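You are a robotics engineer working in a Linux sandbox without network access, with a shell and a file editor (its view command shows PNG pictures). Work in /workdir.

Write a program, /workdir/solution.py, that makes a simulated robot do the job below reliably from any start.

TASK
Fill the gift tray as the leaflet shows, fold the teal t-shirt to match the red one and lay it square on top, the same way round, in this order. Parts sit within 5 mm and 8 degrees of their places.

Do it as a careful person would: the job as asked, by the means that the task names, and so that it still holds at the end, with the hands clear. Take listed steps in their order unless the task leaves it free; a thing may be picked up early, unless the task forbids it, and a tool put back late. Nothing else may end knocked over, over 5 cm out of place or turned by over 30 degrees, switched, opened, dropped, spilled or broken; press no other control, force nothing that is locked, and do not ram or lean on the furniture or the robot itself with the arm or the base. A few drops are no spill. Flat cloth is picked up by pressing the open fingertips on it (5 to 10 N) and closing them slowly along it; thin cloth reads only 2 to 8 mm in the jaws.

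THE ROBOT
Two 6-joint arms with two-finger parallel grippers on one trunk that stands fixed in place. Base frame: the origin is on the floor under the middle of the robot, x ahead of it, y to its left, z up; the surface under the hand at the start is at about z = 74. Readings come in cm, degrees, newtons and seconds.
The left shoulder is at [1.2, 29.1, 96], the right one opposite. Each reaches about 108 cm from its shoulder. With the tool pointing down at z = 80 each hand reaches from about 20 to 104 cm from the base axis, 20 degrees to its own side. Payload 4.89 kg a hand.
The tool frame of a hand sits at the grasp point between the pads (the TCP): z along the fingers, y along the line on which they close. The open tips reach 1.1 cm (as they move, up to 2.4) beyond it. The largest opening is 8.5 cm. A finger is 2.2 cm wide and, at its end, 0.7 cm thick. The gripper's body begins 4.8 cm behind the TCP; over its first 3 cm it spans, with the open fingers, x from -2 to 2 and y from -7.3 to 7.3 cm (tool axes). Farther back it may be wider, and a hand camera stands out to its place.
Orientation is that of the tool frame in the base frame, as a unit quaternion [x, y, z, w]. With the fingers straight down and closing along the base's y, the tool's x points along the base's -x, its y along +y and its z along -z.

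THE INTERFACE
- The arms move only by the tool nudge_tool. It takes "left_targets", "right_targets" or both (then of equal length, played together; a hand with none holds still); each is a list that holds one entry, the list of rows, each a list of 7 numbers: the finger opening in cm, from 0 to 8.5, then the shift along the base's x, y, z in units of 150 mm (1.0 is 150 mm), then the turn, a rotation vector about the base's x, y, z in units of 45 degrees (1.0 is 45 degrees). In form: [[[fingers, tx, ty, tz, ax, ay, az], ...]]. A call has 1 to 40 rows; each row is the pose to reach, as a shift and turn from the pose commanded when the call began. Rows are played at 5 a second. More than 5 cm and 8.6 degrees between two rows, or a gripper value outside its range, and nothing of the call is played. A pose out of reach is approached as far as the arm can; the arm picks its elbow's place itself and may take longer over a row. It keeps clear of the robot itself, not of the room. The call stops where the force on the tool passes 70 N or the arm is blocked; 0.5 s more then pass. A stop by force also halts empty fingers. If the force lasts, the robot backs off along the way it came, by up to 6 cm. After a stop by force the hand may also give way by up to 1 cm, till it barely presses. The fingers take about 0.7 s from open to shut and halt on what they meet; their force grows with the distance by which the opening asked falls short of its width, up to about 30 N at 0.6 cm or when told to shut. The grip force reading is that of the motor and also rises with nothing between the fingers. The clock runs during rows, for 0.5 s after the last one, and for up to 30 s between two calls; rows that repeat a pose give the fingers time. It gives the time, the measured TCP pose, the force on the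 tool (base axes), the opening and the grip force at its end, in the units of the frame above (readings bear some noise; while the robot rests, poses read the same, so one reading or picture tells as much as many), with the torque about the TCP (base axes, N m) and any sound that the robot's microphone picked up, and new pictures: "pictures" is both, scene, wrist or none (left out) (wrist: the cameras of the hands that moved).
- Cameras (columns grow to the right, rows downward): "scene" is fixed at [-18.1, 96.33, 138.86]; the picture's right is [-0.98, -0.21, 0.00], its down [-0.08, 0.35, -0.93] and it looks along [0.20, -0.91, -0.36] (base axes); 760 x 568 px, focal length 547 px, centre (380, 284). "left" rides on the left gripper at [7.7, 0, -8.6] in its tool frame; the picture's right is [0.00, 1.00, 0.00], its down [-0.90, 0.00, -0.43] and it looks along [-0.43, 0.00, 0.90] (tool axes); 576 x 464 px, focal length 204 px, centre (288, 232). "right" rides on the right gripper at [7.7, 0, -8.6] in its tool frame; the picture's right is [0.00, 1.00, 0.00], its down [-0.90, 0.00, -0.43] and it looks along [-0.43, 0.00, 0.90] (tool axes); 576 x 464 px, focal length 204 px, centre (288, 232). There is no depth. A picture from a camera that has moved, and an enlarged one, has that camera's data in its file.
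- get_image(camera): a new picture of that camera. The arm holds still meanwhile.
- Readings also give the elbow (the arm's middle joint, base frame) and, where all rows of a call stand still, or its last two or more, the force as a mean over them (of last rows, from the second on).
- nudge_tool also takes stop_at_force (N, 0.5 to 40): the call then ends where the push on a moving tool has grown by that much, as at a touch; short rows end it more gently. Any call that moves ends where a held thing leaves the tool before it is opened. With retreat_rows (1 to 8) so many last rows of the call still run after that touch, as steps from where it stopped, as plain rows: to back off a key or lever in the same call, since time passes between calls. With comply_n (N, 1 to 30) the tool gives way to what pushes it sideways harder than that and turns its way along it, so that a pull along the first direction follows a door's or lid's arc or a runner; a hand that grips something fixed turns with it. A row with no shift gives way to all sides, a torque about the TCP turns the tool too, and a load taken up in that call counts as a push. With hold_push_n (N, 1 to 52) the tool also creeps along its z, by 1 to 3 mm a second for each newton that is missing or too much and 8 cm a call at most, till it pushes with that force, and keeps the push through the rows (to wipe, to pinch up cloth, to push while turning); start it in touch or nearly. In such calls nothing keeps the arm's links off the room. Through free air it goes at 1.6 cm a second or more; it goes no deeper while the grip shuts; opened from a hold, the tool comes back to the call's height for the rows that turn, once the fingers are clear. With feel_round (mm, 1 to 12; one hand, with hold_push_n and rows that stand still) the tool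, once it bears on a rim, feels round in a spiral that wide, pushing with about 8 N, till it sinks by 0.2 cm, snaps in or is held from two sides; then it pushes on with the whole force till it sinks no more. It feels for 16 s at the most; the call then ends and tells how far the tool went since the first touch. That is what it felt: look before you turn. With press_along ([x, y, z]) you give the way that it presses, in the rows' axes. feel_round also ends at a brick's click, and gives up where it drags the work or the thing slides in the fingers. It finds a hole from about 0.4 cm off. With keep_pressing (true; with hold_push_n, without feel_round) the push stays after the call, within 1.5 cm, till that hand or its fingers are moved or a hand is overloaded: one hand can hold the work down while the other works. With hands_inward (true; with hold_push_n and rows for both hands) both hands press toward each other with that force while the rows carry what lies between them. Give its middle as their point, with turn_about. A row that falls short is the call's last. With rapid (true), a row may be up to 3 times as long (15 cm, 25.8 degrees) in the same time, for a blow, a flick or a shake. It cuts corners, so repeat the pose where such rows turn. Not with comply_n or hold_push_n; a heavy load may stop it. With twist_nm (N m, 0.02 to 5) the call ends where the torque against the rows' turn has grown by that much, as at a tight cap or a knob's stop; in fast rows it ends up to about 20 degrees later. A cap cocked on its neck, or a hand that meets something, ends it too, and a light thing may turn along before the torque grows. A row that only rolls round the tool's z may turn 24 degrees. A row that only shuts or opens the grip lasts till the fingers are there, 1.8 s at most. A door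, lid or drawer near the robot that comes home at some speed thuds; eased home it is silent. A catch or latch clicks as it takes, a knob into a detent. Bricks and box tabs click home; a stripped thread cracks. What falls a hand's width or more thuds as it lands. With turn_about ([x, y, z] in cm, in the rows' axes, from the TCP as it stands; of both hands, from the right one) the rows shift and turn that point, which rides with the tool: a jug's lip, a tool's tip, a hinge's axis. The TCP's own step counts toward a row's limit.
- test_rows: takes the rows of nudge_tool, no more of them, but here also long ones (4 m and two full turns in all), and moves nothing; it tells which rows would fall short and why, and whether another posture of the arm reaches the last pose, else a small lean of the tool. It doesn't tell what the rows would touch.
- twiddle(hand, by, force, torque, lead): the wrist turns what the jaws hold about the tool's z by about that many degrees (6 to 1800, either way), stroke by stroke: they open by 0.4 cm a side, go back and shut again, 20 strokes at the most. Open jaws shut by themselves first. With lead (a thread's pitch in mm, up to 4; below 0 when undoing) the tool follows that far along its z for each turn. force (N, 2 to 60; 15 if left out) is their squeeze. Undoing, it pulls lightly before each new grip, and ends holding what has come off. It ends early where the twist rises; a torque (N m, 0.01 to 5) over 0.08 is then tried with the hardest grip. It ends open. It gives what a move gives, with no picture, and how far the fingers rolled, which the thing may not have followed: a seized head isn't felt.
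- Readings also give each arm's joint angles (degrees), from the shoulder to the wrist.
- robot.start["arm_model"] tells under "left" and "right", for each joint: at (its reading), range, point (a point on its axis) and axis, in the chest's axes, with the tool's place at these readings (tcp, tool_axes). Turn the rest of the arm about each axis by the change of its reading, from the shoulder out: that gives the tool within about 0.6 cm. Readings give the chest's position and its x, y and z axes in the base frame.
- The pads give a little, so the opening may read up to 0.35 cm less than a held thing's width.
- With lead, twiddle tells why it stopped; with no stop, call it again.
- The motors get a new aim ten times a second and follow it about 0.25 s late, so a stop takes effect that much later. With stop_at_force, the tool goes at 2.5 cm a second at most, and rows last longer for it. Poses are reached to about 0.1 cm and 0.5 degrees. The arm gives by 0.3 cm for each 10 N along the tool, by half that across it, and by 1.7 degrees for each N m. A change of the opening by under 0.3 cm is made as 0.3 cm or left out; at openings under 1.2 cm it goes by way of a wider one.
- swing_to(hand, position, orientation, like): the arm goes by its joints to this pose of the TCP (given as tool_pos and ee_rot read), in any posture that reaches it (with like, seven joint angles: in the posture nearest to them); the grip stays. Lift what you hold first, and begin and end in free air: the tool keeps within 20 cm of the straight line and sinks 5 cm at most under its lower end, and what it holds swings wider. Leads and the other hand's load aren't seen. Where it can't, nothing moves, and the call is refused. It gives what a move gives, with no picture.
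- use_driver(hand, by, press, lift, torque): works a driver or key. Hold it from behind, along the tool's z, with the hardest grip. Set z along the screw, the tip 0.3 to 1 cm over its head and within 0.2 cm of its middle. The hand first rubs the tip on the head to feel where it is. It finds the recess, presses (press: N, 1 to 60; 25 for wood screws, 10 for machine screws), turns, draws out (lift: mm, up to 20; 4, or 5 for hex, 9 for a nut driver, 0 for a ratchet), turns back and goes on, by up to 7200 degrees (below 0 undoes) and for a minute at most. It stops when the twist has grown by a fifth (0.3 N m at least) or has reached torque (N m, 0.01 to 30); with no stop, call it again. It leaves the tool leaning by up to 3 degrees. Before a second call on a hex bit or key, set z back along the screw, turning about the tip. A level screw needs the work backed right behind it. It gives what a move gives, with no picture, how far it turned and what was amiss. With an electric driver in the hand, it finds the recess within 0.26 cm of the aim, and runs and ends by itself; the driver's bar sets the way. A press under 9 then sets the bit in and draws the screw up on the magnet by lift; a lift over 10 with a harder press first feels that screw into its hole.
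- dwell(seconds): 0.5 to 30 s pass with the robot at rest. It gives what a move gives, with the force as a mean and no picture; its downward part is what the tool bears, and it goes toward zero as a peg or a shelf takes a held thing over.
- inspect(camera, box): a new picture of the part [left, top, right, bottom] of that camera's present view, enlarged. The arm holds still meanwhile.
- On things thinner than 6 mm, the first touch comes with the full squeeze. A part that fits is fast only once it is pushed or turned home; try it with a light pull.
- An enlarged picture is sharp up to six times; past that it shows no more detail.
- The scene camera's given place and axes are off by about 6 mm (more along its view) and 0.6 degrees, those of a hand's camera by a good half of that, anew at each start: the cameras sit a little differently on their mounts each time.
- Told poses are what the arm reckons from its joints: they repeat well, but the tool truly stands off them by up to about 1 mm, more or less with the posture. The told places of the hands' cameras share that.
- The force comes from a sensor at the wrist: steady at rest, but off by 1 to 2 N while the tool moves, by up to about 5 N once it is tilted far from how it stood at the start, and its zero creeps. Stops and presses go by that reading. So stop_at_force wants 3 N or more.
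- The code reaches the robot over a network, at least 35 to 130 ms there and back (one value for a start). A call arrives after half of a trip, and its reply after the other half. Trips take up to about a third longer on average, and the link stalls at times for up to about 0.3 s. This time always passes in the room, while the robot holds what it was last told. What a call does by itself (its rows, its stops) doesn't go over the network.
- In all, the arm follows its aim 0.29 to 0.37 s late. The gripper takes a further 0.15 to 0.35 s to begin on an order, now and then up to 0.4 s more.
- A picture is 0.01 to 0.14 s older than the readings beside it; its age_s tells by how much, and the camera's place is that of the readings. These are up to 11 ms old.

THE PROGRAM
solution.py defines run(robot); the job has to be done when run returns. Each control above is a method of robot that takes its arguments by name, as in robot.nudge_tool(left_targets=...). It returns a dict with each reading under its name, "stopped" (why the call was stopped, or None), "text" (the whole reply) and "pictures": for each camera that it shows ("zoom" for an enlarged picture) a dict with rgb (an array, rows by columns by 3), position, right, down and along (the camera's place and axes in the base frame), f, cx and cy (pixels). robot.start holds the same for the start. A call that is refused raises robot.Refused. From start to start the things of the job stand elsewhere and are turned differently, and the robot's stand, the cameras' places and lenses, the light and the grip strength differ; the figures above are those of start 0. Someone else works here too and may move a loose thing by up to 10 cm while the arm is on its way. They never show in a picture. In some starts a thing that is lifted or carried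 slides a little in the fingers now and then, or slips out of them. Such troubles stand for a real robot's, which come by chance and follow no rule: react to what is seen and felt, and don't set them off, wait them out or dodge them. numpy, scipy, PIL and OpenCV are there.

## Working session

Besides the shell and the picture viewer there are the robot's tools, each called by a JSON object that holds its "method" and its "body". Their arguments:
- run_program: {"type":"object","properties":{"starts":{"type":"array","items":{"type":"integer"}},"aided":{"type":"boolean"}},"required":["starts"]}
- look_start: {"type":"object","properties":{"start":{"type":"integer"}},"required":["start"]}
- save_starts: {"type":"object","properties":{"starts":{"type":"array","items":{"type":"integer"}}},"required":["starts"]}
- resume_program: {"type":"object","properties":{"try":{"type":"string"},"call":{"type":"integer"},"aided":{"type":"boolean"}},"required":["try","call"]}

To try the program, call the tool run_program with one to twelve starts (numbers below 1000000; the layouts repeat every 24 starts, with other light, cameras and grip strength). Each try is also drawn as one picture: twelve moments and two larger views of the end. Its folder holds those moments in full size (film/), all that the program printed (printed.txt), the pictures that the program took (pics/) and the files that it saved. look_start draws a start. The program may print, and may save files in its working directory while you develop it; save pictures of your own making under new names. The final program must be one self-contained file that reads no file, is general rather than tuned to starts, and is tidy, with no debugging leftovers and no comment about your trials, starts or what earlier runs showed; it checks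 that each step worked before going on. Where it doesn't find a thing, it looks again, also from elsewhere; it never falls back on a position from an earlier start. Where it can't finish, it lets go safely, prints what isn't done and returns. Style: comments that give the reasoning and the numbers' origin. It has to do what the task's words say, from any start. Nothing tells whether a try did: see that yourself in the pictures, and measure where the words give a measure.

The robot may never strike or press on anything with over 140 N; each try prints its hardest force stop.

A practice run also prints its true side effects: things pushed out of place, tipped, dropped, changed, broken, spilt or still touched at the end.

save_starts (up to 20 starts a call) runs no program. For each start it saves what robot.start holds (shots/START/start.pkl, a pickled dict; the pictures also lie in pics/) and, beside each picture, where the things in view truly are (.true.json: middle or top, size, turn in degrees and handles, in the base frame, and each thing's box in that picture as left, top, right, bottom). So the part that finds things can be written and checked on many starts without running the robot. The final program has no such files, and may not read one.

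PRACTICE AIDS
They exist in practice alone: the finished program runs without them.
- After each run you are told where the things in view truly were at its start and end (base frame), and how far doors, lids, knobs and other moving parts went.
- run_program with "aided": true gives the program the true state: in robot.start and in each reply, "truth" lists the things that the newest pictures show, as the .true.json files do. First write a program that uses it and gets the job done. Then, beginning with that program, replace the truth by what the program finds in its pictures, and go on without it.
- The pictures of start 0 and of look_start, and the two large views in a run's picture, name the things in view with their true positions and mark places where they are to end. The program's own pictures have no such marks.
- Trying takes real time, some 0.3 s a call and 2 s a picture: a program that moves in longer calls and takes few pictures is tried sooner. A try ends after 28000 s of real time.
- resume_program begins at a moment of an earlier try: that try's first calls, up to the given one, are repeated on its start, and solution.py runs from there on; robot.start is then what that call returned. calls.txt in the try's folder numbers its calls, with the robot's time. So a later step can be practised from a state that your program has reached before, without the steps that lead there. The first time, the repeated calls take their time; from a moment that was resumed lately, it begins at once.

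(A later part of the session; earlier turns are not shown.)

```bash
cd /workdir; cat src/e_fold.py
```

```text
# ------------------------------------------------------------------ handling the shirt

BITE, OUTSIDE = 4.5, 1.1       # the jaws' opening for a pinch, and how much of it lies beyond the edge
WIDTH = 18.7                   # aimed at: the red shirt's, less the roundness of the folds
SHIRT_Y = 3.0                  # the shirt is folded about this y, where both arms reach all of it
FREE_Y = -3.5                  # the folded shirt ends up left of this, so the tray fits beside it
FAR = -1                       # with the collar at the right, the shirt's y axis points at the robot
RECOGNISED = 52                # crumpled shapes agree with the pattern at up to 50 of its points
ROUNDS = 30                    # of laying the shirt down, before the work is given up
HEAP_AREA, SPREAD_AREA = 450, 800              # cm2; flat it covers 1500, doubled lengthwise half of that
OPT = dict(top=0.5, bite=BITE, spot=(0, 0))


def peek(folder, name):
    pass


class Grip:
    """A pinch at a corner or on an edge.  The hand leans only across its jaws, so that both
    fingertips touch; the inner finger stays put while the outer one pushes the edge up to it."""

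    def __init__(self, hand, point, inward, yaw, lean, floor=TABLE, bite=BITE, tilt=0):
        self.hand, self.yaw, self.bite, self.tilt = hand, yaw, bite, tilt
        self.closing = unit(yaw + 90) * (unit(yaw + 90) @ unit(inward))
        self.point = point + 2.0 * unit(inward) + (bite - OUTSIDE - 2.0) * self.closing
        self.seized = self.point + (self.closing / max(norm(self.closing), 0.1) - self.closing) * bite / 2
        # On several layers a tilt brings the outer finger down to the table, so that it takes them all.
        self.lean = lean * unit(yaw) + tilt * self.closing
        # 0.2 cm under the floor makes the arm press with 7 N; a leaning finger is 1.1 cm lower at its edge.
        self.z = floor - 0.2 + 1.1 * np.sin(np.radians(abs(lean)))

    def at(self, opening, up=0.0):
        z = self.z + up + opening / 2 * np.sin(np.radians(self.tilt))
        return tip_pose((*(self.point - self.closing * opening / 2), z), self.yaw, opening, self.lean)

    def in_reach(self):
        return min(spare_reach(self.hand, self.at(*state)) for state in ((self.bite, 0), (self.bite, 7), (0, 0))) > 0.6

    def nearest_finger(self):
        return tip_of(self.at(self.bite))[0] - self.bite / 2 * abs(unit(self.yaw + 90)[0])


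class Folder:
    """Spreads the teal shirt, folds it and lays it on the red one."""

    def __init__(self, rig, filler):
        self.rig, self.filler, self.edge = rig, filler, filler.table_edge
        self.random, self.rounds = np.random.default_rng(0), 0
        self.tray_home = None                  # where the tray belongs while it is drawn away

    # ---- single moves

    def withdraw(self, hands=tuple(SIDE)):
        """Take empty hands back to their own sides.  Drawing in an arm is always in reach, and
        where the hands stand in each other's way the upper one has to go first."""
        rig = self.rig
        for _ in range(3):
            arrived = []
            for hand in sorted(hands, key=lambda h: -rig.aim[h][2]):
                p = rig.aim[hand]
                back = reaching(hand, tip_of(p) + at_height(-5 * unit(outward(hand, p)), 6), p[3], p[6], lean=p[4:6])
                arrived.append(rig.move({hand: [back, PARK[hand]]}))
            if all(arrived):
                return
        raise GiveUp("the arms are in each other's way")

    def scan(self, z=TABLE + 0.4):
        """The shirt from above, with the hands out of the way; z is the height of its outline."""
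        rig = self.rig
        if norm(rig.aim['left'][:3] - rig.aim['right'][:3]) < 25:
            rig.move({hand: self.aside(hand, rig.aim[hand]) for hand in SIDE})
        for shift in (0, -35, 12):
            views = []
            for ahead, y, height, lean in ((17, -3, 33, 0), (21, -10, 36, 15)):
                eye = reaching('right', (self.edge + ahead, y + shift, TABLE + height), 0, OPEN, lean)
                if not rig.move({'left': PARK['left'], 'right': eye}):
                    self.withdraw()
                    rig.move({'right': eye})
                views.append(rig.look('right'))
            try:
                return Cloth(views, z)
            except Setback:
                continue
        raise GiveUp('the teal shirt was not found')

    def holds(self, hand):
        return self.rig.aim[hand][6] == 0 and self.rig.opening(hand) > 0.06        # one layer reads 0.1 or more

    def carry(self, goals, holding=None, **options):
        """Move with cloth in the fingers, and see that it is still there."""
        arrived = self.rig.move(goals, **options)
        if not all(map(self.holds, holding or goals)):
            raise Setback('the cloth slipped out of the fingers')
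        if not arrived and 'stop_at_force' not in options:
            raise Setback('a move was cut short')
        return arrived

    def choices(self, hand, point, inward, closing, turn=0, least_lean=0, **kind):
        """The pinches that are in reach and on the table, best first: closing as wanted, leaning
        little, and leaving the wrist room for a later turn."""
        point = np.array([max(point[0], self.edge + 0.3), point[1]])
        found, out = [], outward(hand, point)
        for yaw in wrap(closing + 90 + np.arange(0, 360, 15) - out) + out:
            sign = 1 if abs(yaw - out) < 90 else -1
            # Beyond 40 degrees the camera would touch the table.
            grips = (Grip(hand, point, inward, yaw, sign * lean, **kind) for lean in range(least_lean, 41, 5))
            grip = next(filter(Grip.in_reach, grips), None)
            if grip and abs(yaw - out) < 150 and abs(yaw + turn) < 175 and grip.nearest_finger() > self.edge:
                found.append((abs(wrap(yaw + 90 - closing, 180)) / 45 + norm(grip.lean) / 35 + abs(yaw - out) / 400, grip))
        return [grip for _, grip in sorted(found, key=lambda item: item[0])]

    @staticmethod
    def aside(hand, p):
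        return drawn_in(hand, p + (0, 9 * SIDE[hand], 3, 0, 0, 0, 0))

    def approach(self, grips):
        """The way down to the cloth; hands that work close together come in from their own sides."""
        close = int(len(grips) == 2 and norm(grips[0].point - grips[1].point) < 25)
        return {g.hand: [self.aside(g.hand, g.at(g.bite, 7))] * close + [g.at(g.bite, up) for up in (7, 1, 0)]
                for g in grips}

    def feasible(self, *options):
        """Of lists of pinches, one list a hand, the first pinches that go together; else None."""
        for grips in list(zip(*options))[:5]:
            rows = self.approach(grips)
            if self.rig.can({g.hand: rows[g.hand] + [g.at(0)] for g in grips}):
                return grips
        return None

    def pinch(self, *grips):
        """Press the open fingers on the cloth and close them.  Returns whether all hands hold it."""
        rig = self.rig
        rig.move(self.approach(grips))
        if any(norm(rig.aim[g.hand][:3] - g.at(g.bite)[:3]) > 1.5 for g in grips):
            raise Setback('the way to the cloth was blocked')
        shares = (0.67, 0.33, 0, 0, 0)
        if not rig.move({g.hand: [g.at(share * g.bite, 0.02 * k) for k, share in enumerate(shares)] for g in grips}):
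            rig.move({g.hand: changed(rig.aim[g.hand], opening=0) for g in grips}, hold=3)
        return all(self.holds(g.hand) for g in grips)

    def take(self, *grips):
        if not self.pinch(*grips):
            raise Setback('the fingers missed the cloth')

    def release(self, ways):
        """Let go and wipe off: the piece that stood in the jaws is pushed over the way it should lie."""
        def path(hand):
            p, way = self.rig.aim[hand], ways[hand]
            return [reaching(hand, tip_of(p) + (*(way * ahead), up), p[3], 3.0, lean=p[4:6])
                    for ahead, up in ((0, 0.1), (0.1, 0.2), (0.2, 0.3), (2.5, 0.3), (4.5, 1), (4.5, 8))]

        self.rig.move({hand: path(hand) for hand in ways})

    def let_go(self):
        """After a setback: one hand puts down whatever is still held, well inside the table."""
        rig = self.rig
        for hand in SIDE:
            rig.sync(hand)
        last = max(filter(self.holds, SIDE), key=lambda h: rig.aim[h][2], default=None)
        empty = [h for h in SIDE if h != last]
        rig.move({h: changed(rig.aim[h], 0.5, BITE) for h in empty}, hold=2)
        self.withdraw(empty)
        if last:
            self.put_down(last)
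            self.withdraw([last])

    def put_down(self, hand):
        """Lift the cloth clear of everything and trail it onto the table, left of where the tray can be."""
        p = self.rig.aim[hand]
        up = reaching(hand, tip_of(p) * (1, 1, 0) + (-3, 0, TABLE + 56), p[3], lean=p[4:6])
        trail = [reaching(hand, (self.edge + 15, y, TABLE + z), 0) for y, z in ((6, 56), (6, 40), (22, 3))]
        self.rig.move({hand: [up] + trail})
        self.release({hand: unit(90)})

    def tips(self):
        return {hand: tip_of(self.rig.aim[hand]) for hand in SIDE}

    def stretch(self, places, yaws):
        """Lift the cloth between both hands and draw them apart till it is taut; returns their distance."""
        rig, tips = self.rig, self.tips()
        middle, line = (places['left'] + places['right']) / 2, places['left'] - places['right']
        line, gap = line / norm(line), norm(tips['left'] - tips['right'])

        def apart(distance):
            return {h: reaching(h, middle + SIDE[h] * line * distance / 2, yaws[h], least=45) for h in SIDE}

        gap = max(gap - 0.5, 20)
        self.carry({h: [reaching(h, tips[h] + (-2, 0, 6), rig.aim[h][3], lean=rig.aim[h][4:6]), goal]
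                    for h, goal in apart(gap).items()})
        if self.carry(apart(62), step=1, stop_at_force=3.5):     # no two points of the shirt are 57 cm apart
            raise Setback('the cloth never came taut')
        tips = self.tips()
        return norm(tips['left'] - tips['right']) - 1.0          # the stop comes about 1 cm late

    def fling(self, ends, heights, yaws):
        """Swing the hanging cloth out and draw it back onto the table, so that it trails flat."""
        def at(hand, ahead, up):
            return reaching(hand, (self.edge + ahead, ends[hand][1], heights[hand] + up), yaws[hand], least=45)

        self.carry({h: at(h, 11, 2) for h in SIDE})
        self.carry({h: [at(h, *row) for row in ((24, 2), (37, 1), (40, -3), (38, -12), (32, -20))] for h in SIDE},
                   step=14.9, rapid=True)
        self.carry({h: reaching(h, ends[h], yaws[h], least=27) for h in SIDE})

    def fold_over(self, goals, ways, arch=0.7):
        """Swing the held flap over in an arc, to {hand: (tip, yaw, lean)}, and let go of it there."""
        tips, paths = self.tips(), {}
        for hand, (end, yaw, lean) in goals.items():
            start, span = self.rig.aim[hand], end - tips[hand]
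            paths[hand] = []
            for share in (0.2, 0.4, 0.6, 0.8, 1):
                ahead, up = unit(180 - 180 * share)
                tip = tips[hand] + span * (1 + ahead) / 2 + (0, 0, arch * up * max(norm(span[:2]) / 2, 4))
                paths[hand].append(reaching(hand, tip, start[3] + share * (yaw - start[3]),
                                            lean=start[4:6] + share * (lean - start[4:6])))
        self.carry(paths, step=4)
        self.release(ways)

    # ---- from the heap to a flat shirt

    def lowest_corner(self, hand):
        """Let the cloth hang from one hand and trail it onto the table, so that its lowest point,
        a corner, lies free for the other hand."""
        rig, other, side = self.rig, OTHER[hand], SIDE[hand]
        x = self.edge + 17
        top = reaching(hand, (x, -8 * side, TABLE + 62), outward(hand, (x, -8 * side)), least=60)
        lift = reaching(hand, tip_of(rig.aim[hand]) + (-3, 0, 12), rig.aim[hand][3], lean=rig.aim[hand][4:6])
        away = drawn_in(other, changed(rig.aim[other], 3, OPEN))
        self.carry({hand: [lift, top], other: [away, PARK[other]]}, [hand])
        self.carry({hand: [changed(top, up) for up in (-12, -12, 0, 0, -12, -12, 0, 0)]}, step=13, rapid=True)
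        # A bunched shirt hangs so short that it ends next to the holding hand; it is then trailed lower.
        for trail in (((-8, 54), (30, 20)), ((-12, 44), (28, 7))):
            self.carry({hand: [reaching(hand, (x, y * side, TABLE + z), 0, least=30) for y, z in trail],
                        other: [PARK[other], pose((x + 5, -14 * side, 104), 0, OPEN)]}, [hand])
            ends = sorted((c for c in Cloth([rig.look(other)]).corners() if side * c[0][1] < 15),
                          key=lambda c: side * c[0][1] - 3 * c[2])
            grips = next(filter(None, (self.feasible(self.choices(other, point, inward, inward, bite=OPT['bite']))
                                       for point, inward, _ in ends[:2])), None)
            if grips and self.pinch(*grips):
                return other
            self.withdraw([other])
        raise Setback('the trailing corner was not caught')

    def single_grip(self, hand, point, inward, closing, **kind):
        """A pinch for one hand alone, clear of the tray and of the other hand's park; or None."""
        clear = (abs(local(point, self.filler.tray)) - TRAY_HALF).max() > 4 and SIDE[hand] * point[1] > -25
        return clear and self.feasible(self.choices(hand, point, inward, closing, **kind)[:2])

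    def ranked_corners(self, cloth):
        """The outline's tips, likeliest corner first.  Chance keeps a tangle from being taken the same way again."""
        def merit(corner):
            point, _, likeness = corner
            far = max(min(radius(hand, point) for hand in SIDE) - 85, 0) / 30
            return likeness + norm(point - cloth.points.mean(0)) / 40 - far + 0.6 * self.random.random()

        return [corner[:2] for corner in sorted(cloth.corners(), key=merit, reverse=True)]

    def take_top_layer(self, point, closing, heights):
        """Pinch from above and no deeper than it takes, for layers that are pinched together stay
        together.  Returns the hand that holds the cloth, or None."""
        hand = min(SIDE, key=lambda h: radius(h, point))
        for height in heights:
            grips = self.single_grip(hand, point, closing, closing, floor=TABLE + height)
            if grips and self.pinch(*grips):
                print('TOP', hand, point, height, self.rig.opening(hand))
                return hand
        return None

    def take_corner(self, cloth, frame, fit):
        """Pinch a corner; returns the hand.  The corner that then hangs lowest is a sleeve's if this
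        is the hem's and the other way round, and the sleeve is wanted in the right hand."""
        told = [(hand, cloth.corner_at(frame, fit, corner, side, 3)) for side in (1, -1)
                for hand, corner in (('right', SLEEVE), ('left', HEM)) if fit.sum() > RECOGNISED]
< truncated lines 276-302 >
...its farthest tip where both arms reach it."""
        ends = {h: np.array([self.edge + 9, side * gap / 2, TABLE + 4]) for h, side in SIDE.items()}
        self.fling(ends, {h: TABLE + 36 for h in SIDE}, yaws)
        views = [self.rig.look(hand) for hand in SIDE]
        seen = np.vstack([view.ground(np.argwhere(view.mask('teal'))[:, ::-1], TABLE + 0.4) for view in views])
        seen = seen[(abs(seen - (self.edge + 25, 0)) < 30).all(1)]
        far = seen[np.argsort(seen[:, 0])[-40:]].mean(0) if len(seen) else np.zeros(2)
        print('far tip', far)
        shift = (np.clip(95 - far[0], -4.5, -1.5),
                 np.clip(-far[1], max(self.filler.tray[1] + TRAY_HALF[1] + 11 + gap / 2, -8), 8), -2.5)
        self.carry({h: reaching(h, ends[h] + shift, yaws[h]) for h in SIDE}, step=3)
        self.release({h: unit(90 * side) for h, side in SIDE.items()})

    def side_grips(self, cloth, frame, fit):
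        """Pinches on one side, the right hand's at the sleeve and the left hand's at the hem; or None."""
        turn = wrap(90 - frame[2])
        for side in sorted((1, -1), key=lambda s: -fit[(s * PATTERN[:, 1] > 10) & (PATTERN[:, 0] < 30)].sum()):
            holds = {'right': cloth.upper_arm(frame, side), 'left': cloth.corner_at(frame, fit, HEM, side)}
            if all(holds.values()) and abs(turn) < 105:
                grips = self.feasible(*(self.choices(hand, *hold, frame[2] + 90, turn) for hand, hold in holds.items()))
                if grips:
                    return grips
        return None

    def lay_by_side(self, grips, frame, flat):
        """Lay the shirt flat, with its collar to the right, and fold the held side in without
        letting go.  Returns its new frame, if the holds were right, and whether it lies face down."""
        self.take(*grips)
        yaws = {g.hand: 90 * np.sign(g.yaw + wrap(90 - frame[2]) or 1) for g in grips}
        sleeve, hem = (abs(local(g.seized, frame)) for g in grips)
        # A flat corner comes to be held 1.4 cm from the edge, one that was held before twice as deep.
        holds = {'right': sleeve, 'left': np.array([hem[0], HEM[1] - 1.4 if flat else np.clip(hem[1], 9, HEM[1] - 2.8)])}
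        frame = np.array([self.edge + 0.5 + WIDTH / 2, SHIRT_Y - HEM[0] / 2, 90])
        ends = {h: at_height(placed(hold, frame), TABLE + 3) for h, hold in holds.items()}
        span = norm(holds['right'] - holds['left'])
        # The far sleeve hangs 4 cm clear of the table, and the hem's end a little lower than the collar's.
        heights = {'right': TABLE + sleeve[1] + SLEEVE[1] + 4, 'left': TABLE + sleeve[1] + SLEEVE[1] + 1}
        gap = self.stretch({h: np.array([self.edge + 20, ends[h][1], heights[h] + 2]) for h in SIDE}, yaws)
        print('gap', round(gap, 1), 'span', round(span, 1), holds, flat)
        if abs(gap - span - 3) > 6:            # the cloth stretches by 3 cm; these holds were not what they seemed
            self.lay_plainly(gap, yaws)
            return None, False
        ends['left'][1] += gap - 1.8 - span    # laid just short of taut
        goals = {h: (np.array([2 * frame[0] - WIDTH - ends[h][0] + 0.3, ends[h][1], TABLE + 1.3]), yaws[h], 0) for h in SIDE}
        # The sag between the hands and the table's edge takes up some cloth.
        self.fling({h: end + (1.5, 0, 0) for h, end in ends.items()}, heights, yaws)
        pale = print_mask(self.rig.look('right')).sum()
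        print('print', pale)
        self.fold_over(goals, {h: unit(0) for h in SIDE})
        return frame, pale < 100               # the print covers 250 pixels and more from here

    def fold_line(self, cloth, frame, fit):
        """If the shirt lies flat with its near side folded in well: two points of the line on which
        the far side is to be folded, parallel to that fold and with the collar midway.  Else None."""
        along, across = PATTERN[:, 0], FAR * PATTERN[:, 1]
        # The cloth shears a little, so its middle line is taken from the collar and the hem each on its own.
        collar, collar_fit = cloth.piece(frame, (along < 3.5) & (across > -6))
        body, body_fit = cloth.piece(frame, (along > 22) & (across > -5))
        neck, hem = placed((0, 0.4 * FAR), collar), placed((HEM[0], 0), body)
        middle, lanes = np.array([*neck, bearing(hem - neck)]), np.arange(5, 42.0, 2)
        reach = cloth.edge(middle, 1, -FAR, lanes)
        line = np.polyfit(lanes, reach, 1)
        halves, bumps = abs(np.polyval(line, (3, 41))), abs(np.polyval(line, lanes) - reach).max()
        print('near_fold', f'fit {collar_fit:.2f} {body_fit:.2f} len {norm(hem - neck):.1f} half', halves, f'res {bumps:.1f} print', cloth.print.sum() * CELL ** 2)
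        flat = collar_fit > 0.75 and body_fit > 0.85 and abs(norm(hem - neck) - HEM[0]) < 2.5
        straight = bumps < 1.1 and (abs(halves - WIDTH / 2) < (1.5, 2.3)).all() and np.ptp(halves) < 3
        if not (flat and straight and cloth.print.sum() * CELL ** 2 < 1.5):
            return None
        width = np.clip(2 * halves[0], WIDTH - 0.9, WIDTH + 0.8)
        return placed([(x, np.polyval(line, x) + FAR * width) for x in (0, HEM[0])], middle)

    def lay_out(self):
        """Work until the shirt lies flat and face down, with its near side folded in."""
        laid, face_down, lays = None, False, 0
        while True:
            cloth = self.scan()
            frame, fit = cloth.match() if laid is None else cloth.match(FAR * PATTERN[:, 1] > -5, laid)
            crease = self.fold_line(cloth, frame, fit) if laid is not None else None
            if face_down and crease is not None:
                return cloth, frame, fit, crease
            self.rounds += 1
            if self.rounds > ROUNDS:
                raise GiveUp('the teal shirt could not be spread out')
            # When laying by the side gets nowhere, a shake starts it afresh.
            spread = cloth.area > SPREAD_AREA and (laid is not None or fit.sum() > RECOGNISED)
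            grips = spread and lays < 6 and self.side_grips(cloth, frame, fit)
            print('SIDE', round(fit.sum()), grips and [(g.hand, g.point, round(g.yaw), g.lean) for g in grips])
            flat, laid, face_down, lays = laid is not None, None, False, lays + 1 if grips else 0
            try:
                if grips:
                    laid, face_down = self.lay_by_side(grips, frame, flat)
                else:
                    self.shake_out(cloth, frame, fit)
            except Setback as setback:
                print(setback)
                self.recover()

    # ---- folding

    def fold_far_side(self, cloth, frame, fit, crease):
        """Fold the open side in along the crease."""
        across = bearing(crease[1] - crease[0]) - 90 * FAR
        holds = {'right': cloth.corner_at(frame, fit, SLEEVE, FAR, 4) or cloth.upper_arm(frame, FAR),
                 'left': cloth.corner_at(frame, fit, HEM, FAR)}
        grips = all(holds.values()) and self.feasible(*(self.choices(hand, *hold, across) for hand, hold in holds.items()))
        if not grips:
            raise Setback('the far side is out of reach')
        print('far', [(g.hand, g.point, round(g.yaw), g.lean) for g in grips])
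        self.take(*grips)
        goals, ways = {}, {}
        for grip in grips:
            flap = (crease[0] - grip.point) @ unit(across)
            slant = wrap(across + 90 - grip.yaw, 180)          # jaws that close across the fold work as a hinge
            # A flap that reaches past the middle lands on the other sleeve, which must not be pushed along.
            height, wipe = (2.8, 0.25) if flap > WIDTH / 2 else (1.5, 1.0)
            goals[grip.hand] = (at_height(grip.point + 2 * flap * unit(across), TABLE + height),
                                grip.yaw + slant * (abs(slant) < 50), 0)
            ways[grip.hand] = wipe * unit(across)
        self.fold_over(goals, ways)

    def neat_box(self, cloth, direction, size):
        """The frame and size of the folded cloth, which must be a rectangle of about this size."""
        frame, found = cloth.box(direction)
        print('box', frame, found, round(cloth.area / found.prod(), 3))
        # The task allows 2.5 cm.  Round corners cost a neat parcel 7 % of its rectangle.
        if abs(found - size).max() > 2.2 or cloth.area < 0.87 * found.prod():
            raise Setback('the fold is not neat')
        return frame, found

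    def end_grips(self, cloth, frame, size, **kind):
        """Two pinches on the left end of the folded shirt.  The hands stand one behind the other,
        so the nearer one, the right, leans out of the way."""
        lanes = np.array([1, -1]) * (size[1] / 2 - 2.6)
        points = placed(np.c_[cloth.edge(frame, 0, 1, lanes), lanes], frame)
        for lean in (30, 40):
            grips = self.feasible(*(self.choices(hand, point, frame[2] + 180, frame[2], least_lean=least, **kind)[:2]
                                    for hand, point, least in zip(('right', 'left'), points, (lean, 0))))
            if grips:
                return grips
        raise Setback('the end of the shirt is out of reach')

    def fold_in_half(self):
        """Draw the strip to the left by its hem, which makes room for the tray, and bring the hem up to the collar."""
        cloth = self.scan(TABLE + 0.6)
        frame, size = self.neat_box(cloth, 90, (HEM[0], PILE_SIZE[1]))
        grips = self.end_grips(cloth, frame, size)
        self.take(*grips)
        holds = {g: local(g.point, frame) for g in grips}
        frame[:2] += unit(frame[2]) * max(FREE_Y + size[0] / 2 - frame[1], 0)
        frame[0] = max(frame[0], self.edge + 0.5 + size[1] / 2)
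        self.carry({g.hand: [changed(g.at(0), 1), reaching(g.hand, at_height(placed(hold, frame), TABLE + 1.5), g.yaw, lean=g.lean)]
                    for g, hold in holds.items()}, step=3)
        # The hem is aimed 1 cm short of the collar's points; it curls back to the level of the shoulders.
        self.fold_over({g.hand: (at_height(placed((1 - x, y), frame), TABLE + 1.8), g.yaw, g.lean * (g.hand == 'right'))
                        for g, (x, y) in holds.items()}, {h: -unit(frame[2]) for h in SIDE}, 0.8)

    def put_in_tray(self):
        """Bring the tray's far end up to the collar, peel the face-down parcel up by its fold and draw
        it over onto the red shirt.  It is never lifted clear, for hanging free the side folds spring open."""
        frame, size = self.neat_box(self.scan(TABLE + 0.9), 90, PILE_SIZE)
        self.filler.follow_tray()
        self.tray_home = self.filler.tray
        self.filler.slide_tray(np.array([*placed((-size[0] / 2 - 2.5 - TRAY_HALF[0], 0), frame), frame[2]]))
        cloth, tray = self.scan(TABLE + 0.9), self.filler.tray
        frame, size = self.neat_box(cloth, 90, PILE_SIZE)
        grips = self.end_grips(cloth, frame, size, tilt=3)
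        self.take(*grips)
        # Share of the way and height: an arc as high as the parcel's free length allows.
        arc = ((0.07, 7), (0.23, 13), (0.42, 15), (0.6, 14), (0.75, 11), (0.88, 7.5), (1, 4.5))
        paths = {}
        for grip in grips:
            way = placed(PILE_MIDDLE + local(grip.point, frame) * (-1, 1) + (-0.6, 0.5), tray) - grip.point
            paths[grip.hand] = [reaching(grip.hand, (*(grip.point + share * way), TABLE + z), grip.yaw, lean=grip.lean)
                                for share, z in arc]
        self.carry(paths, step=3)
        self.release({g.hand: -0.7 * unit(tray[2]) for g in grips})
        self.withdraw()

    def check_pile(self):
        """Look that the shirt lies neatly and square on the red one, with its printed front up."""
        self.filler.follow_tray()
        tray = self.filler.tray
        self.filler.travel('right', over('right', placed(PILE_MIDDLE, tray) - (2, 0), TABLE + 29))
        view = self.rig.look('right')
        peek(self, view)
        cloth = Cloth([view], PILE_TOP + 2)     # the parcel is over 3 cm thick
        frame, size = self.neat_box(cloth, tray[2], PILE_SIZE)
        corners = np.array([(1, 1), (1, -1), (-1, 1), (-1, -1)]) / 2
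        off = local(placed(corners * size, frame), tray) - PILE_MIDDLE - corners * PILE_SIZE
        print('in tray', local(frame[:2], tray) - PILE_MIDDLE, round(frame[2] - tray[2], 1), 'off', abs(off).max(0), 'print', cloth.print.sum() * CELL ** 2, local(CLOTH_GRID[cloth.print].mean(0), frame))
        if abs(off).max() > 2.3 or cloth.print.sum() * CELL ** 2 < 40:     # the print covers 60 cm2
            raise Setback('the shirt does not lie square on the red one')

    # ---- putting things right

    def clear_tray(self):
        """Lift the shirt off the tray, if any of it lies there."""
        for _ in range(3):
            cloth = self.scan(TABLE + 1.5)
            points = local(cloth.points, self.filler.tray)
            outside = (abs(points) - TRAY_HALF).max(1)
            if outside.min() > -0.5:
                return
            # The fingers need a firm floor, the red shirt or the table, and cloth all round.
            room = np.maximum((PILE_SIZE / 2 - abs(points - PILE_MIDDLE)).min(1), outside - 3)
            point = cloth.points[np.argmax(np.minimum(room, cloth.tree.query(cloth.points)[0]))]
            floor = floor_under(point, self.filler.tray)
            for grip in (self.choices('right', point - (2, 0), 0, 0, floor=floor)
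                         + self.choices('left', point - (2, 0), 0, 0, floor=floor))[:1]:
                self.rig.move(PARK)
                try:
                    self.pinch(grip)
                except Setback:
                    pass
                self.let_go()

    def return_tray(self):
        if self.tray_home is not None:
            self.filler.slide_tray(self.tray_home)
            self.tray_home = None

    def recover(self):
        """After a setback: hands empty, the shirt on the table and the tray in its place."""
        self.let_go()
        self.clear_tray()
        self.return_tray()

    def fold(self):
        while True:
            try:
                self.fold_far_side(*self.lay_out())
                self.fold_in_half()
                self.put_in_tray()
                self.check_pile()
                return self.return_tray()
            except Setback as setback:
                print(setback)
                if self.rounds >= ROUNDS:
                    raise GiveUp(str(setback))
                self.recover()


def run(robot):
    rig = Rig(robot)
    filler, folder = Filler(rig), None
    try:
        filler.fill()
        folder = Folder(rig, filler)
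        folder.fold()
        filler.check(PARTS)                    # the tray has been moved since they were put in
    except (GiveUp, robot.Refused) as reason:
        print('Not done:', reason)
    try:
        if folder:
            folder.let_go()
            folder.return_tray()
        for hand in SIDE:
            filler.travel(hand, PARK[hand])
    except (GiveUp, robot.Refused) as reason:
        print('Not tidied up:', reason)
```

```bash
cd /workdir; sed -n 272,306p src/e_fold.py; cat src/d_shirt.py
```

```text
        """Pinch a corner; returns the hand.  The corner that then hangs lowest is a sleeve's if this
        is the hem's and the other way round, and the sleeve is wanted in the right hand."""
        told = [(hand, cloth.corner_at(frame, fit, corner, side, 3)) for side in (1, -1)
                for hand, corner in (('right', SLEEVE), ('left', HEM)) if fit.sum() > RECOGNISED]
        corners = sorted(((hand, *tip) for hand, tip in told if tip), key=lambda c: -c[1][0])   # far ones lie free
        for point, inward in self.ranked_corners(cloth):
            corners += [(hand, point, inward) for hand in (('left', 'right') if cloth.long_edged(point) else ('right', 'left'))]
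        for hand, point, inward in corners:
            grips = self.single_grip(hand, point, inward, inward)
            if grips:
                print('FIRST', hand, point)
                self.take(*grips)
                return hand
        raise GiveUp('the teal shirt is out of reach')

    def shake_out(self, cloth, frame, fit):
        """Hold the shirt by two opposite corners and lay it down; then its outline can be told."""
        self.rig.move(PARK)
        hand, yaws = None, {h: 0 for h in SIDE}
        if cloth.area < HEAP_AREA:
            hand = self.take_top_layer(cloth.points.mean(0) + OPT['spot'], 90, (5, 3.5, 2, 0.7, 0))
        elif cloth.area < SPREAD_AREA and self.random.random() < OPT['top']:
            point, inward = self.ranked_corners(cloth)[0]
            hand = self.take_top_layer(point + 6 * unit(inward), inward, (1.2, 0.5, 0))
        self.lowest_corner(self.lowest_corner(hand) if hand else self.take_corner(cloth, frame, fit))
        gap = self.stretch({h: np.array([self.edge + 25, 26 * side, TABLE + 40]) for h, side in SIDE.items()}, yaws)
        print('plain gap', gap)
        self.lay_plainly(gap, yaws)

    def lay_plainly(self, gap, yaws):
        """Lay the cloth down from two holds, with its farthest tip where both arms reach it."""
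        ends = {h: np.array([self.edge + 9, side * gap / 2, TABLE + 4]) for h, side in SIDE.items()}
        self.fling(ends, {h: TABLE + 36 for h in SIDE}, yaws)
        views = [self.rig.look(hand) for hand in SIDE]
        seen = np.vstack([view.ground(np.argwhere(view.mask('teal'))[:, ::-1], TABLE + 0.4) for view in views])


# ------------------------------------------------------------------ seeing the teal shirt

# The shirt's frame has its origin between the collar's two points, y across the shirt and
# x down to the hem.  The pattern is measured in top views of the shirt lying flat.
COLLAR, SHOULDER, SLEEVE, CUFF, ARMPIT, HEM = (np.array(p) for p in (
    (0, 5.1), (4.6, 14.0), (11.7, 25.4), (20.0, 20.1), (18.6, 16.2), (43.3, 15.5)))
HALF_PATTERN = np.array([(1.7, 0), (1.25, 2.8), COLLAR, SHOULDER, SLEEVE, CUFF, ARMPIT, HEM])
UPPER_ARM = SHOULDER + 0.45 * (SLEEVE - SHOULDER)    # the line from here to the hem's corner runs in cloth
CELL = 0.25
CLOTH_GRID = grid((85, -15), (42, 65), CELL)
FINGER_ROWS = 0.12                             # fingers hide the picture from here down (in focal lengths)


def resampled(polygon, step):
    """Evenly spaced points round a polygon, and the outward normals there."""
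    if cv2.contourArea(polygon.astype(np.float32), oriented=True) < 0:
        polygon = polygon[::-1]
    closed = np.vstack([polygon, polygon[:1]])
    run = np.r_[0, np.cumsum(norm(np.diff(closed, axis=0)))]
    at = np.linspace(0, run[-1], max(int(run[-1] / step), 8), endpoint=False)
    points = np.column_stack([np.interp(at, run, column) for column in closed.T])
    along = np.roll(points, -1, 0) - np.roll(points, 1, 0)
    return points, along[:, ::-1] * (1, -1) / np.maximum(norm(along), 1e-6)[:, None]


PATTERN, PATTERN_NORMALS = resampled(np.vstack([HALF_PATTERN, HALF_PATTERN[:0:-1] * (1, -1)]), 1.0)


def print_mask(view):
    """The print, which is on the front only: white and yellow with teal all round.  Sheen on a
    wrinkle is pale too, but stays bluish."""
    hue, strength, brightness = view.colours()
    teal = cv2.morphologyEx(view.mask('teal'), cv2.MORPH_OPEN, np.ones((2, 2), np.uint8))
    inside = ndimage.binary_fill_holes(cv2.morphologyEx(teal, cv2.MORPH_CLOSE, np.ones((11, 11), np.uint8)))
    inside = ndimage.binary_erosion(inside, iterations=3)
    return (inside & (strength * np.cos(np.radians(hue)) > -0.2) & (brightness > -0.8)).astype(np.uint8)


class Cloth:
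    """The teal shirt from above.  Later views only add what the fingers or the frame hide in the first."""

    def __init__(self, views, z=TABLE + 0.4):
        points = at_height(CLOTH_GRID, z)
        teal, self.print, known = np.zeros((3, *points.shape[:2]), bool)
        for view in views:
            teal |= ~known & (view.sample(view.mask('teal') * 255, points) > 127)
            self.print |= ~known & (view.sample(print_mask(view) * 255, points) > 127)
            clear = np.zeros(view.rgb.shape[:2], np.uint8)
            clear[2:int(view.centre[1] + FINGER_ROWS * view.focal), 2:-2] = 1
            known |= view.sample(clear, points) > 0
        patches = blobs(cv2.morphologyEx((teal | self.print).astype(np.uint8), cv2.MORPH_CLOSE, np.ones((3, 3), np.uint8)))
        if not patches or patches[0].sum() * CELL ** 2 < 60:
            raise Setback('the teal shirt is not in sight')
        self.mask = ndimage.binary_fill_holes(patches[0])
        self.print &= self.mask
        self.points, self.area = CLOTH_GRID[self.mask], self.mask.sum() * CELL ** 2
        border = max(cv2.findContours(self.mask.astype(np.uint8), cv2.RETR_EXTERNAL, cv2.CHAIN_APPROX_NONE)[0], key=len)
        border = CLOTH_GRID[border[:, 0, 1], border[:, 0, 0]]
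        self.rim, self.normals = resampled(ndimage.gaussian_filter1d(border, 1.2, axis=0, mode='wrap'), 0.5)
        self.tree = cKDTree(self.rim)
        self.nearest = self.tree.query(CLOTH_GRID[::2, ::2])[1]

    def cells(self, points, every=1):
        index = np.rint((points - CLOTH_GRID[0, 0]) / (CELL * every)).astype(int)
        index = np.clip(index, 0, (np.array(self.mask.shape) - 1) // every)
        return index[..., 0], index[..., 1]

    def covers(self, points):
        return self.mask[self.cells(points)]

    def agreement(self, points, normals, slack):
        """For pattern points laid on the table: 1 on an edge that faces the same way, down to 0."""
        index = self.nearest[self.cells(points, 2)]
        gap = points - self.rim[index]
        across = abs((gap * self.normals[index]).sum(-1))
        facing = (normals * self.normals[index]).sum(-1)
        return np.clip(1.5 - across / slack, 0, 1) * np.clip((facing - 0.8) / 0.1, 0, 1) * (norm(gap) < slack + 0.6)

    def settle(self, frame, use):
        """Refine a frame of the pattern on the edges that agree with it."""
        for slack in (1.2, 0.9, 0.7, 0.6):
            points = placed(PATTERN[use], frame)
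            weight = self.agreement(points, turned(PATTERN_NORMALS[use], frame[2]), slack)
            index, middle = self.tree.query(points)[1], points.mean(0)
            normals, arms = self.normals[index], points - middle
            rows = np.c_[normals, (arms[:, 0] * normals[:, 1] - arms[:, 1] * normals[:, 0]) / 20] * weight[:, None]
            gaps = ((self.rim[index] - points) * normals).sum(1) * weight
            step = np.linalg.solve(rows.T @ rows + 0.3 * np.eye(3), rows.T @ gaps)
            turn = np.degrees(step[2] / 20)
            frame = np.array([*(middle + turned(frame[:2] - middle, turn) + step[:2]), frame[2] + turn])
        return frame

    def piece(self, frame, use):
        """The frame of one piece of the pattern on its own, and how well that piece agrees."""
        frame = self.settle(frame, use)
        return frame, self.agreement(placed(PATTERN[use], frame), turned(PATTERN_NORMALS[use], frame[2]), 0.7).mean()

    def match(self, use=slice(None), near=None):
        """Lay the pattern on the outline, if wished near a given frame.  Returns its frame and
        how well each pattern point agrees."""
        mine, span = self.rim[::3], 6          # chords of 9 cm along both outlines are laid on each other
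        chords = np.roll(mine, -span, 0) - mine
        theirs = np.roll(PATTERN, -9, 0) - PATTERN
        i, j = np.nonzero(abs(norm(chords)[:, None] - norm(theirs)) < 0.6)
        spin = (chords[i] @ (1, 1j)) / (theirs[j] @ (1, 1j))
        spin /= abs(spin)
        shift = (mine + chords / 2)[i] @ (1, 1j) - spin * ((PATTERN + theirs / 2)[j] @ (1, 1j))
        points = spin[:, None] * (PATTERN[use][::2] @ (1, 1j)) + shift[:, None]
        normals = spin[:, None] * (PATTERN_NORMALS[use][::2] @ (1, 1j))
        rough = self.agreement(np.stack([points.real, points.imag], -1), np.stack([normals.real, normals.imag], -1), 1.2)
        frames = np.c_[shift.real, shift.imag, np.angle(spin, deg=True)][np.argsort(-rough.sum(1))]
        if near is not None:
            frames = np.vstack([near, frames[(norm(frames[:, :2] - near[:2]) < 9) & (abs(wrap(frames[:, 2] - near[2])) < 20)]])
        frames = [self.settle(frame, use) for frame in frames[:40]]
        fits = [self.agreement(placed(PATTERN, f), turned(PATTERN_NORMALS, f[2]), 0.7) for f in frames]
        best = int(np.argmax([fit[use].sum() for fit in fits]))
        return frames[best], fits[best]

    def corners(self):
        """Tips of the outline: place, direction into the cloth, and likeness to a flat corner of the pattern."""
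        def legs(count):
            return np.roll(self.rim, count, 0) - self.rim, np.roll(self.rim, -count, 0) - self.rim

        def angle(count):
            back, ahead = legs(count)
            return np.angle((back @ (1, 1j)) / (ahead @ (1, 1j)), deg=True) % 360

        near, far = angle(3), angle(8)
        blunt = near + far
        tips = np.nonzero((blunt == ndimage.minimum_filter1d(blunt, 11, mode='wrap')) & (far < max(140, far.min() + 20)))[0]
        back, ahead = legs(8)
        inward = back / norm(back)[:, None] + ahead / norm(ahead)[:, None]
        # A corner of the cloth is a sharp right angle between straight edges; a fold's end is round.
        likeness = np.clip(1.3 - abs(near - 100) / 35 - abs(far - 93) / 35 - (8 - norm(back) - norm(ahead)), 0, 1)
        return [(self.rim[k], bearing(inward[k]), likeness[k]) for k in tips]

    def corner_at(self, frame, fit, corner, side, within=9):
        """The sleeve's tip or the hem's corner on one side, as place and direction into the cloth.
        Where it does not lie flat, the outline's nearest tip stands in for it.  None if there is none."""
        point, inward = placed(corner * (1, side), frame), frame[2] + side * (-135 if corner is HEM else -77)
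        if fit[norm(PATTERN - corner * (1, side)) < 4].mean() > 0.75:
            return point, inward
        tip = min(self.corners(), key=lambda c: norm(c[0] - point) + abs(wrap(c[1] - inward)) / 15)
        return tip[:2] if norm(tip[0] - point) < within and abs(wrap(tip[1] - inward)) < 70 else None

    def upper_arm(self, frame, side):
        """The same for the upper edge of a sleeve, which shows even where the tip is tucked under."""
        gap, k = self.tree.query(placed(UPPER_ARM * (1, side), frame))
        inward = bearing(-self.normals.take(range(k - 4, k + 5), axis=0, mode='wrap').sum(0))
        return (self.rim[k], inward) if gap < 5 and abs(wrap(inward - frame[2] + side * 45)) < 60 else None

    def long_edged(self, point):
        """Whether both edges at a corner run straight for 13 cm: at the hem they do, a cuff has 10."""
        k = self.tree.query(point)[1]
        return (norm(self.rim.take([k - 26, k + 26], axis=0, mode='wrap') - self.rim[k]) > 12.4).all()

    def box(self, near):
        """The frame and size of the rectangle round the cloth, with its x axis near this direction."""
        turn = near + wrap(cv2.minAreaRect(self.rim.astype(np.float32))[2] - near, 90)
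        # The least rectangle leans on single bumps, so its turn is refined on the straight sides.
        slants = wrap(np.degrees(np.arctan2(self.normals[:, 1], self.normals[:, 0])) - turn, 90)
        turn += np.mean(slants[abs(slants) < 12])
        points = turned(self.rim, -turn)
        return np.array([*turned((points.min(0) + points.max(0)) / 2, turn), turn]), np.ptp(points, axis=0)

    def edge(self, frame, axis, sign, lanes):
        """How far the cloth reaches along an axis of a frame, in 2 cm wide lanes across that axis."""
        points = local(self.points, frame)
        return np.array([sign * np.max(sign * points[abs(points[:, 1 - axis] - lane) < 1, axis], initial=-99)
                         for lane in lanes])
```

```bash
cd /workdir; cat src/a_base.py
```

```text
"""Fill the gift tray, then fold the teal t-shirt and lay it on the red one.

Lengths are in cm, angles in degrees, places in the base frame.  Everything is
found with the two hand cameras, since the fixed camera is often blocked.
"""
import cv2
import numpy as np
from scipy import ndimage
from scipy.optimize import least_squares
from scipy.spatial import cKDTree
from scipy.spatial.transform import Rotation

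TABLE = 74.0                                   # given height of the table top
SIDE = {'left': 1, 'right': -1}                # sign of y on each hand's side
OTHER = {'left': 'right', 'right': 'left'}
ARM_FOOT = {'left': (6.0, 42.0), 'right': (6.0, -42.0)}   # first joint's axis, from the arm model
UPRIGHT_REACH = 90.0     # the arm model gives 92.6 from that axis with the fingers straight down
OPEN = 8.5
CAMERA_ARM = 7.7         # the camera stands this far behind the fingers of an upright hand


class GiveUp(Exception):
    """A step cannot be finished; the text says why."""


class Setback(Exception):
    """A move with the cloth went wrong; the work goes on from whatever lies there."""


def unit(angle):
    return np.array([np.cos(np.radians(angle)), np.sin(np.radians(angle))])


def bearing(vector):
    return float(np.degrees(np.arctan2(vector[1], vector[0])))


def wrap(angle, period=360):
    return (angle + period / 2) % period - period / 2


def turned(points, angle):
    c, s = unit(angle)
    return np.asarray(points, float) @ np.array([[c, s], [-s, c]])


def placed(points, frame):
    """Points of a plane frame (x, y, turn) in the base frame."""
    return turned(points, frame[2]) + frame[:2]


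def local(points, frame):
    return turned(np.asarray(points, float) - frame[:2], -frame[2])


def at_height(points, z):
    points = np.asarray(points, float)
    return np.concatenate([points, np.broadcast_to(z, points.shape[:-1])[..., None]], -1)


def norm(vectors):
    return np.linalg.norm(vectors, axis=-1)


# ------------------------------------------------------------------ moving

def tip_length(opening):
    """How far the fingertips reach past the TCP: they swing on a linkage (felt on the table)."""
    return float(np.interp(opening, [0, 2, 4, 6, OPEN], [2.45, 2.48, 2.31, 1.93, 1.16]))


def pose(xyz, yaw, opening, lean=(0, 0)):
    """A hand's pose.  At yaw 0 the jaws close along y and the camera is on the robot's side;
    lean is the direction and angle by which the fingers point away from straight down."""
    return np.array([*xyz, yaw, *lean, opening], float)


def leaning(lean):
    return Rotation.from_rotvec([lean[1], -lean[0], 0], degrees=True)


def rotation(p):
    return leaning(p[4:6]) * Rotation.from_euler('z', p[3], degrees=True) * Rotation.from_quat([0, 1, 0, 0])


def changed(p, up=0.0, opening=None):
    return pose(p[:3] + (0, 0, up), p[3], p[6] if opening is None else opening, p[4:6])


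def radius(hand, xy):
    return float(norm(np.subtract(xy[:2], ARM_FOOT[hand])))


def outward(hand, xy):
    return bearing(np.subtract(xy[:2], ARM_FOOT[hand]))


def tip_pose(tip, yaw, opening, lean=(0, 0)):
    """The pose that puts the middle of the fingertips at a point."""
    p = pose(tip, yaw, opening, lean)
    p[:3] -= rotation(p).apply([0, 0, tip_length(opening)])
    return p


def tip_of(p):
    return p[:3] + rotation(p).apply([0, 0, tip_length(p[6])])


def spare_reach(hand, p):
    """How much of the arm's length is left over at a pose; the link lengths are the arm model's."""
    along = rotation(p).apply([0, 0, 1])
    wrist = p[:3] - 24.2 * along - (*ARM_FOOT[hand], 96)
    out = np.sqrt(max(wrist[:2] @ wrist[:2] - 13.3 ** 2, 1))      # the wrist lies beside the arm's plane
    ahead = unit(bearing(wrist) + SIDE[hand] * bearing((out, 13.3)))
    return 81.7 - norm((out, wrist[2]) - 10 * unit(bearing((along[:2] @ ahead, along[2])) + 90))


def reaching(hand, tip, yaw, opening=0.0, least=0, lean=(0, 0)):
    """Fingertips at a point, with the hand leaning farther outward only as the reach calls for."""
    poses = (tip_pose(tip, yaw, opening, lean + more * unit(outward(hand, tip)))
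             for more in range(least, int(86 - norm(lean)), 2))
    return max(poses, key=lambda p: min(spare_reach(hand, p), 0.8))


def drawn_in(hand, p):
    """A pose on the way, moved towards the arm's foot if it is a little too far."""
    return pose(p[:3] - at_height(unit(outward(hand, p)), 0) * 1.2 * max(0.3 - spare_reach(hand, p), 0), p[3], p[6], p[4:6])


class Rig:
    """The robot, driven in absolute poses."""
    MAX_ROWS, MAX_TURN = 40, 8.3               # the interface allows 40 rows of 8.6 degrees

    def __init__(self, robot):
        self.robot, self.now = robot, robot.start
        self.aim = {h: pose((0, 0, 0), 0, OPEN) for h in SIDE}
        self.mount = {h: np.zeros(6) for h in SIDE}      # error of each camera's told place
        for hand in SIDE:
            self.sync(hand)

    def force(self, hand):
        return np.array(self.now[hand + '_ft_force'], float)

    def opening(self, hand):
        return self.now[hand + '_opening']

    def calibrated(self, hand):
        return self.mount[hand].any()

    def sync(self, hand):
        """Take the measured pose as the commanded one."""
        turn = Rotation.from_quat(self.now[hand + '_ee_rot'])
        along = turn.apply([0, 0, 1])
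        lean = unit(bearing(along)) * np.degrees(np.arccos(np.clip(-along[2], -1, 1)))
        yaw = bearing((leaning(lean).inv() * turn).apply([-1, 0, 0]))
        old = self.aim[hand]
        self.aim[hand] = pose(self.now[hand + '_tool_pos'], old[3] + wrap(yaw - old[3]), old[6], lean)

    def targets(self, rows):
        """{hand: [pose, ...]} as the interface wants it: shifts and turns from the present aim."""
        def row(start, p):
            turn = (rotation(p) * rotation(start).inv()).as_rotvec(degrees=True)
            return [float(np.clip(p[6], 0, OPEN)), *((p[:3] - start[:3]) / 15).tolist(), *(turn / 45).tolist()]

        return {hand + '_targets': [[row(self.aim[hand], p) for p in poses]] for hand, poses in rows.items()}

    def can(self, rows):
        """Whether these poses are in reach with the arms clear of each other."""
        return not any('fall short' in key for key in self.robot.test_rows(**self.targets(rows)))

    def play(self, rows, **options):
        """Play {hand: [pose, ...]}, one pose a row.  False if the motion was cut short."""
        for first in range(0, max(map(len, rows.values())), self.MAX_ROWS):
            chunk = {hand: poses[first:first + self.MAX_ROWS] for hand, poses in rows.items()}
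            try:
                self.now = self.robot.nudge_tool(**self.targets(chunk), **options)
            except self.robot.Refused:         # nothing of the call was played
                return False
            short = self.now['stopped'] or any('out of reach' in key for key in self.now)
            for hand, poses in rows.items():
                before, self.aim[hand] = self.aim[hand], poses[:first + self.MAX_ROWS][-1].copy()
                if short:
                    self.aim[hand][3] = (before[3] + self.aim[hand][3]) / 2
                    self.sync(hand)
            if short:
                return False
        return True

    def move(self, goals, step=4.5, hold=0, **options):
        """Go through {hand: pose or [pose, ...]}; both hands pass their n-th poses together."""
        goals = {h: np.atleast_2d(g) for h, g in goals.items()}
        most = self.MAX_TURN * (3 if options.get('rapid') else 1)
        rows = {h: [self.aim[h]] for h in goals}
        for k in range(max(map(len, goals.values()))):
            ends = {h: g[min(k, len(g) - 1)] for h, g in goals.items()}
            spans = [ends[h] - rows[h][-1] for h in goals]
            count = int(np.ceil(max(max(norm(d[:3]) / step, self.sweep(d) / most, 1) for d in spans)))
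            for hand in goals:
                leg = np.linspace(rows[hand][-1], ends[hand], count + 1)[1:]
                leg[:, 6] = ends[hand][6]
                rows[hand] += [drawn_in(hand, p) for p in leg[:-1]] + [leg[-1]]
        return self.play({h: r[1:] + [r[-1]] * hold for h, r in rows.items()}, **options)

    @staticmethod
    def sweep(span):
        """Upper bound of the turn that a change of yaw and lean makes."""
        return abs(span[3]) + norm(span[4:6])

    def look(self, hand, box=None):
        if norm(self.force(hand)) < 4:         # free and at rest, so the reading is the true aim
            self.sync(hand)
        if box is None:
            return View(self.robot.get_image(camera=hand)['pictures'][hand], self.mount[hand])
        return View(self.robot.inspect(camera=hand, box=box)['pictures']['zoom'], self.mount[hand])

    def zoom(self, hand, view, points):
        """An enlarged picture of the part of a view that holds these points."""
        pixels = view.project(points)
        size = np.array(view.rgb.shape[1::-1])
        half = np.minimum((np.ptp(pixels, axis=0) / size).max(), 1) * size / 2
        middle = np.clip((pixels.min(0) + pixels.max(0)) / 2, half, size - half)
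        return self.look(hand, [int(v) for v in (*(middle - half), *(middle + half))])


# ------------------------------------------------------------------ seeing

class View:
    """A picture with its camera, corrected by the camera's mounting error."""

    def __init__(self, picture, mount):
        self.picture, self.rgb = picture, picture['rgb']
        told = np.column_stack([picture[k] for k in ('right', 'down', 'along')])
        self.place = np.asarray(picture['position']) + told @ mount[:3]
        self.axes = told @ Rotation.from_rotvec(mount[3:], degrees=True).as_matrix()
        self.focal, self.centre = picture['f'], np.array([picture['cx'], picture['cy']]) - 0.5

    def project(self, points):
        seen = (np.asarray(points, float) - self.place) @ self.axes
        return self.centre + self.focal * seen[..., :2] / np.maximum(seen[..., 2:], 0.1)

    def ground(self, pixels, z):
        """Where the rays of these pixels meet the height z."""
        rays = at_height((np.asarray(pixels, float) - self.centre) / self.focal, 1.0) @ self.axes.T
        length = (z - self.place[2]) / np.minimum(rays[..., 2], -0.05)
        return self.place[:2] + rays[..., :2] * length[..., None]

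    def sample(self, image, points, outside=0.0):
        """Values of an image of this view at a two-dimensional array of points."""
        pixels = self.project(points).astype(np.float32)
        return cv2.remap(image, pixels[..., 0], pixels[..., 1], cv2.INTER_LINEAR,
                         borderMode=cv2.BORDER_CONSTANT, borderValue=(outside,) * 4)

    def colours(self):
        """Hue angle, strength and red brightness of each pixel, relative to the grey table.

        Logarithms of channel ratios do not change with shade, and a colour cast only shifts them.
        """
        logs = np.log(cv2.GaussianBlur(self.rgb, (3, 3), 0.6).astype(np.float32) + 4)
        red, blue = logs[..., 0] - logs[..., 1], logs[..., 2] - logs[..., 1]
        grey = np.hypot(red - 0.05, blue + 0.08) < 0.3
        if grey.any():
            grey &= logs[..., 1] >= np.median(logs[..., 1][grey])
            red, blue = red - np.median(red[grey]), blue - np.median(blue[grey])
            logs = logs - np.median(logs[..., 1][grey])
        return np.degrees(np.arctan2(blue, red)), np.hypot(red, blue), logs[..., 0]

    def mask(self, colour, slack=1.0):
        hue, spread, least = COLOURS[colour]
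        angle, strength, _ = self.colours()
        return ((abs(wrap(angle - hue)) < spread * slack) & (strength > least / slack)).astype(np.uint8)


# Hue, its spread and least strength, as View.colours measures them on the things themselves.
# Card and floor have a hue of -53 and a strength under 0.48, which the limits leave out.
# From close by the strap's leather has a bluish sheen, which takes its hue up to -15.
COLOURS = {'yellow': (-76, 15, 0.62), 'purple': (50, 28, 0.3), 'green': (-124, 20, 0.4),
           'rust': (-33, 14, 0.44), 'leather': (-29, 18, 0.42),
           'red': (-3, 14, 0.55), 'teal': (178, 30, 0.45)}


def grid(centre, half, cell):
    """Points of a top view; its rows run along x and its columns along y."""
    xs, ys = (np.arange(-h, h + cell / 2, cell) + c for c, h in zip(centre, np.broadcast_to(half, 2)))
    return np.stack(np.meshgrid(xs, ys, indexing='ij'), -1)


def blobs(mask):
    """The connected patches of a mask, largest first."""
    count, labels, stats, _ = cv2.connectedComponentsWithStats(mask.astype(np.uint8))
    return [labels == k for k in 1 + np.argsort(-stats[1:count, cv2.CC_STAT_AREA])[:12]]


def ring(centre, size, z):
    return at_height(np.array([unit(a) for a in range(0, 360, 30)]) * size + centre[:2], z)
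```

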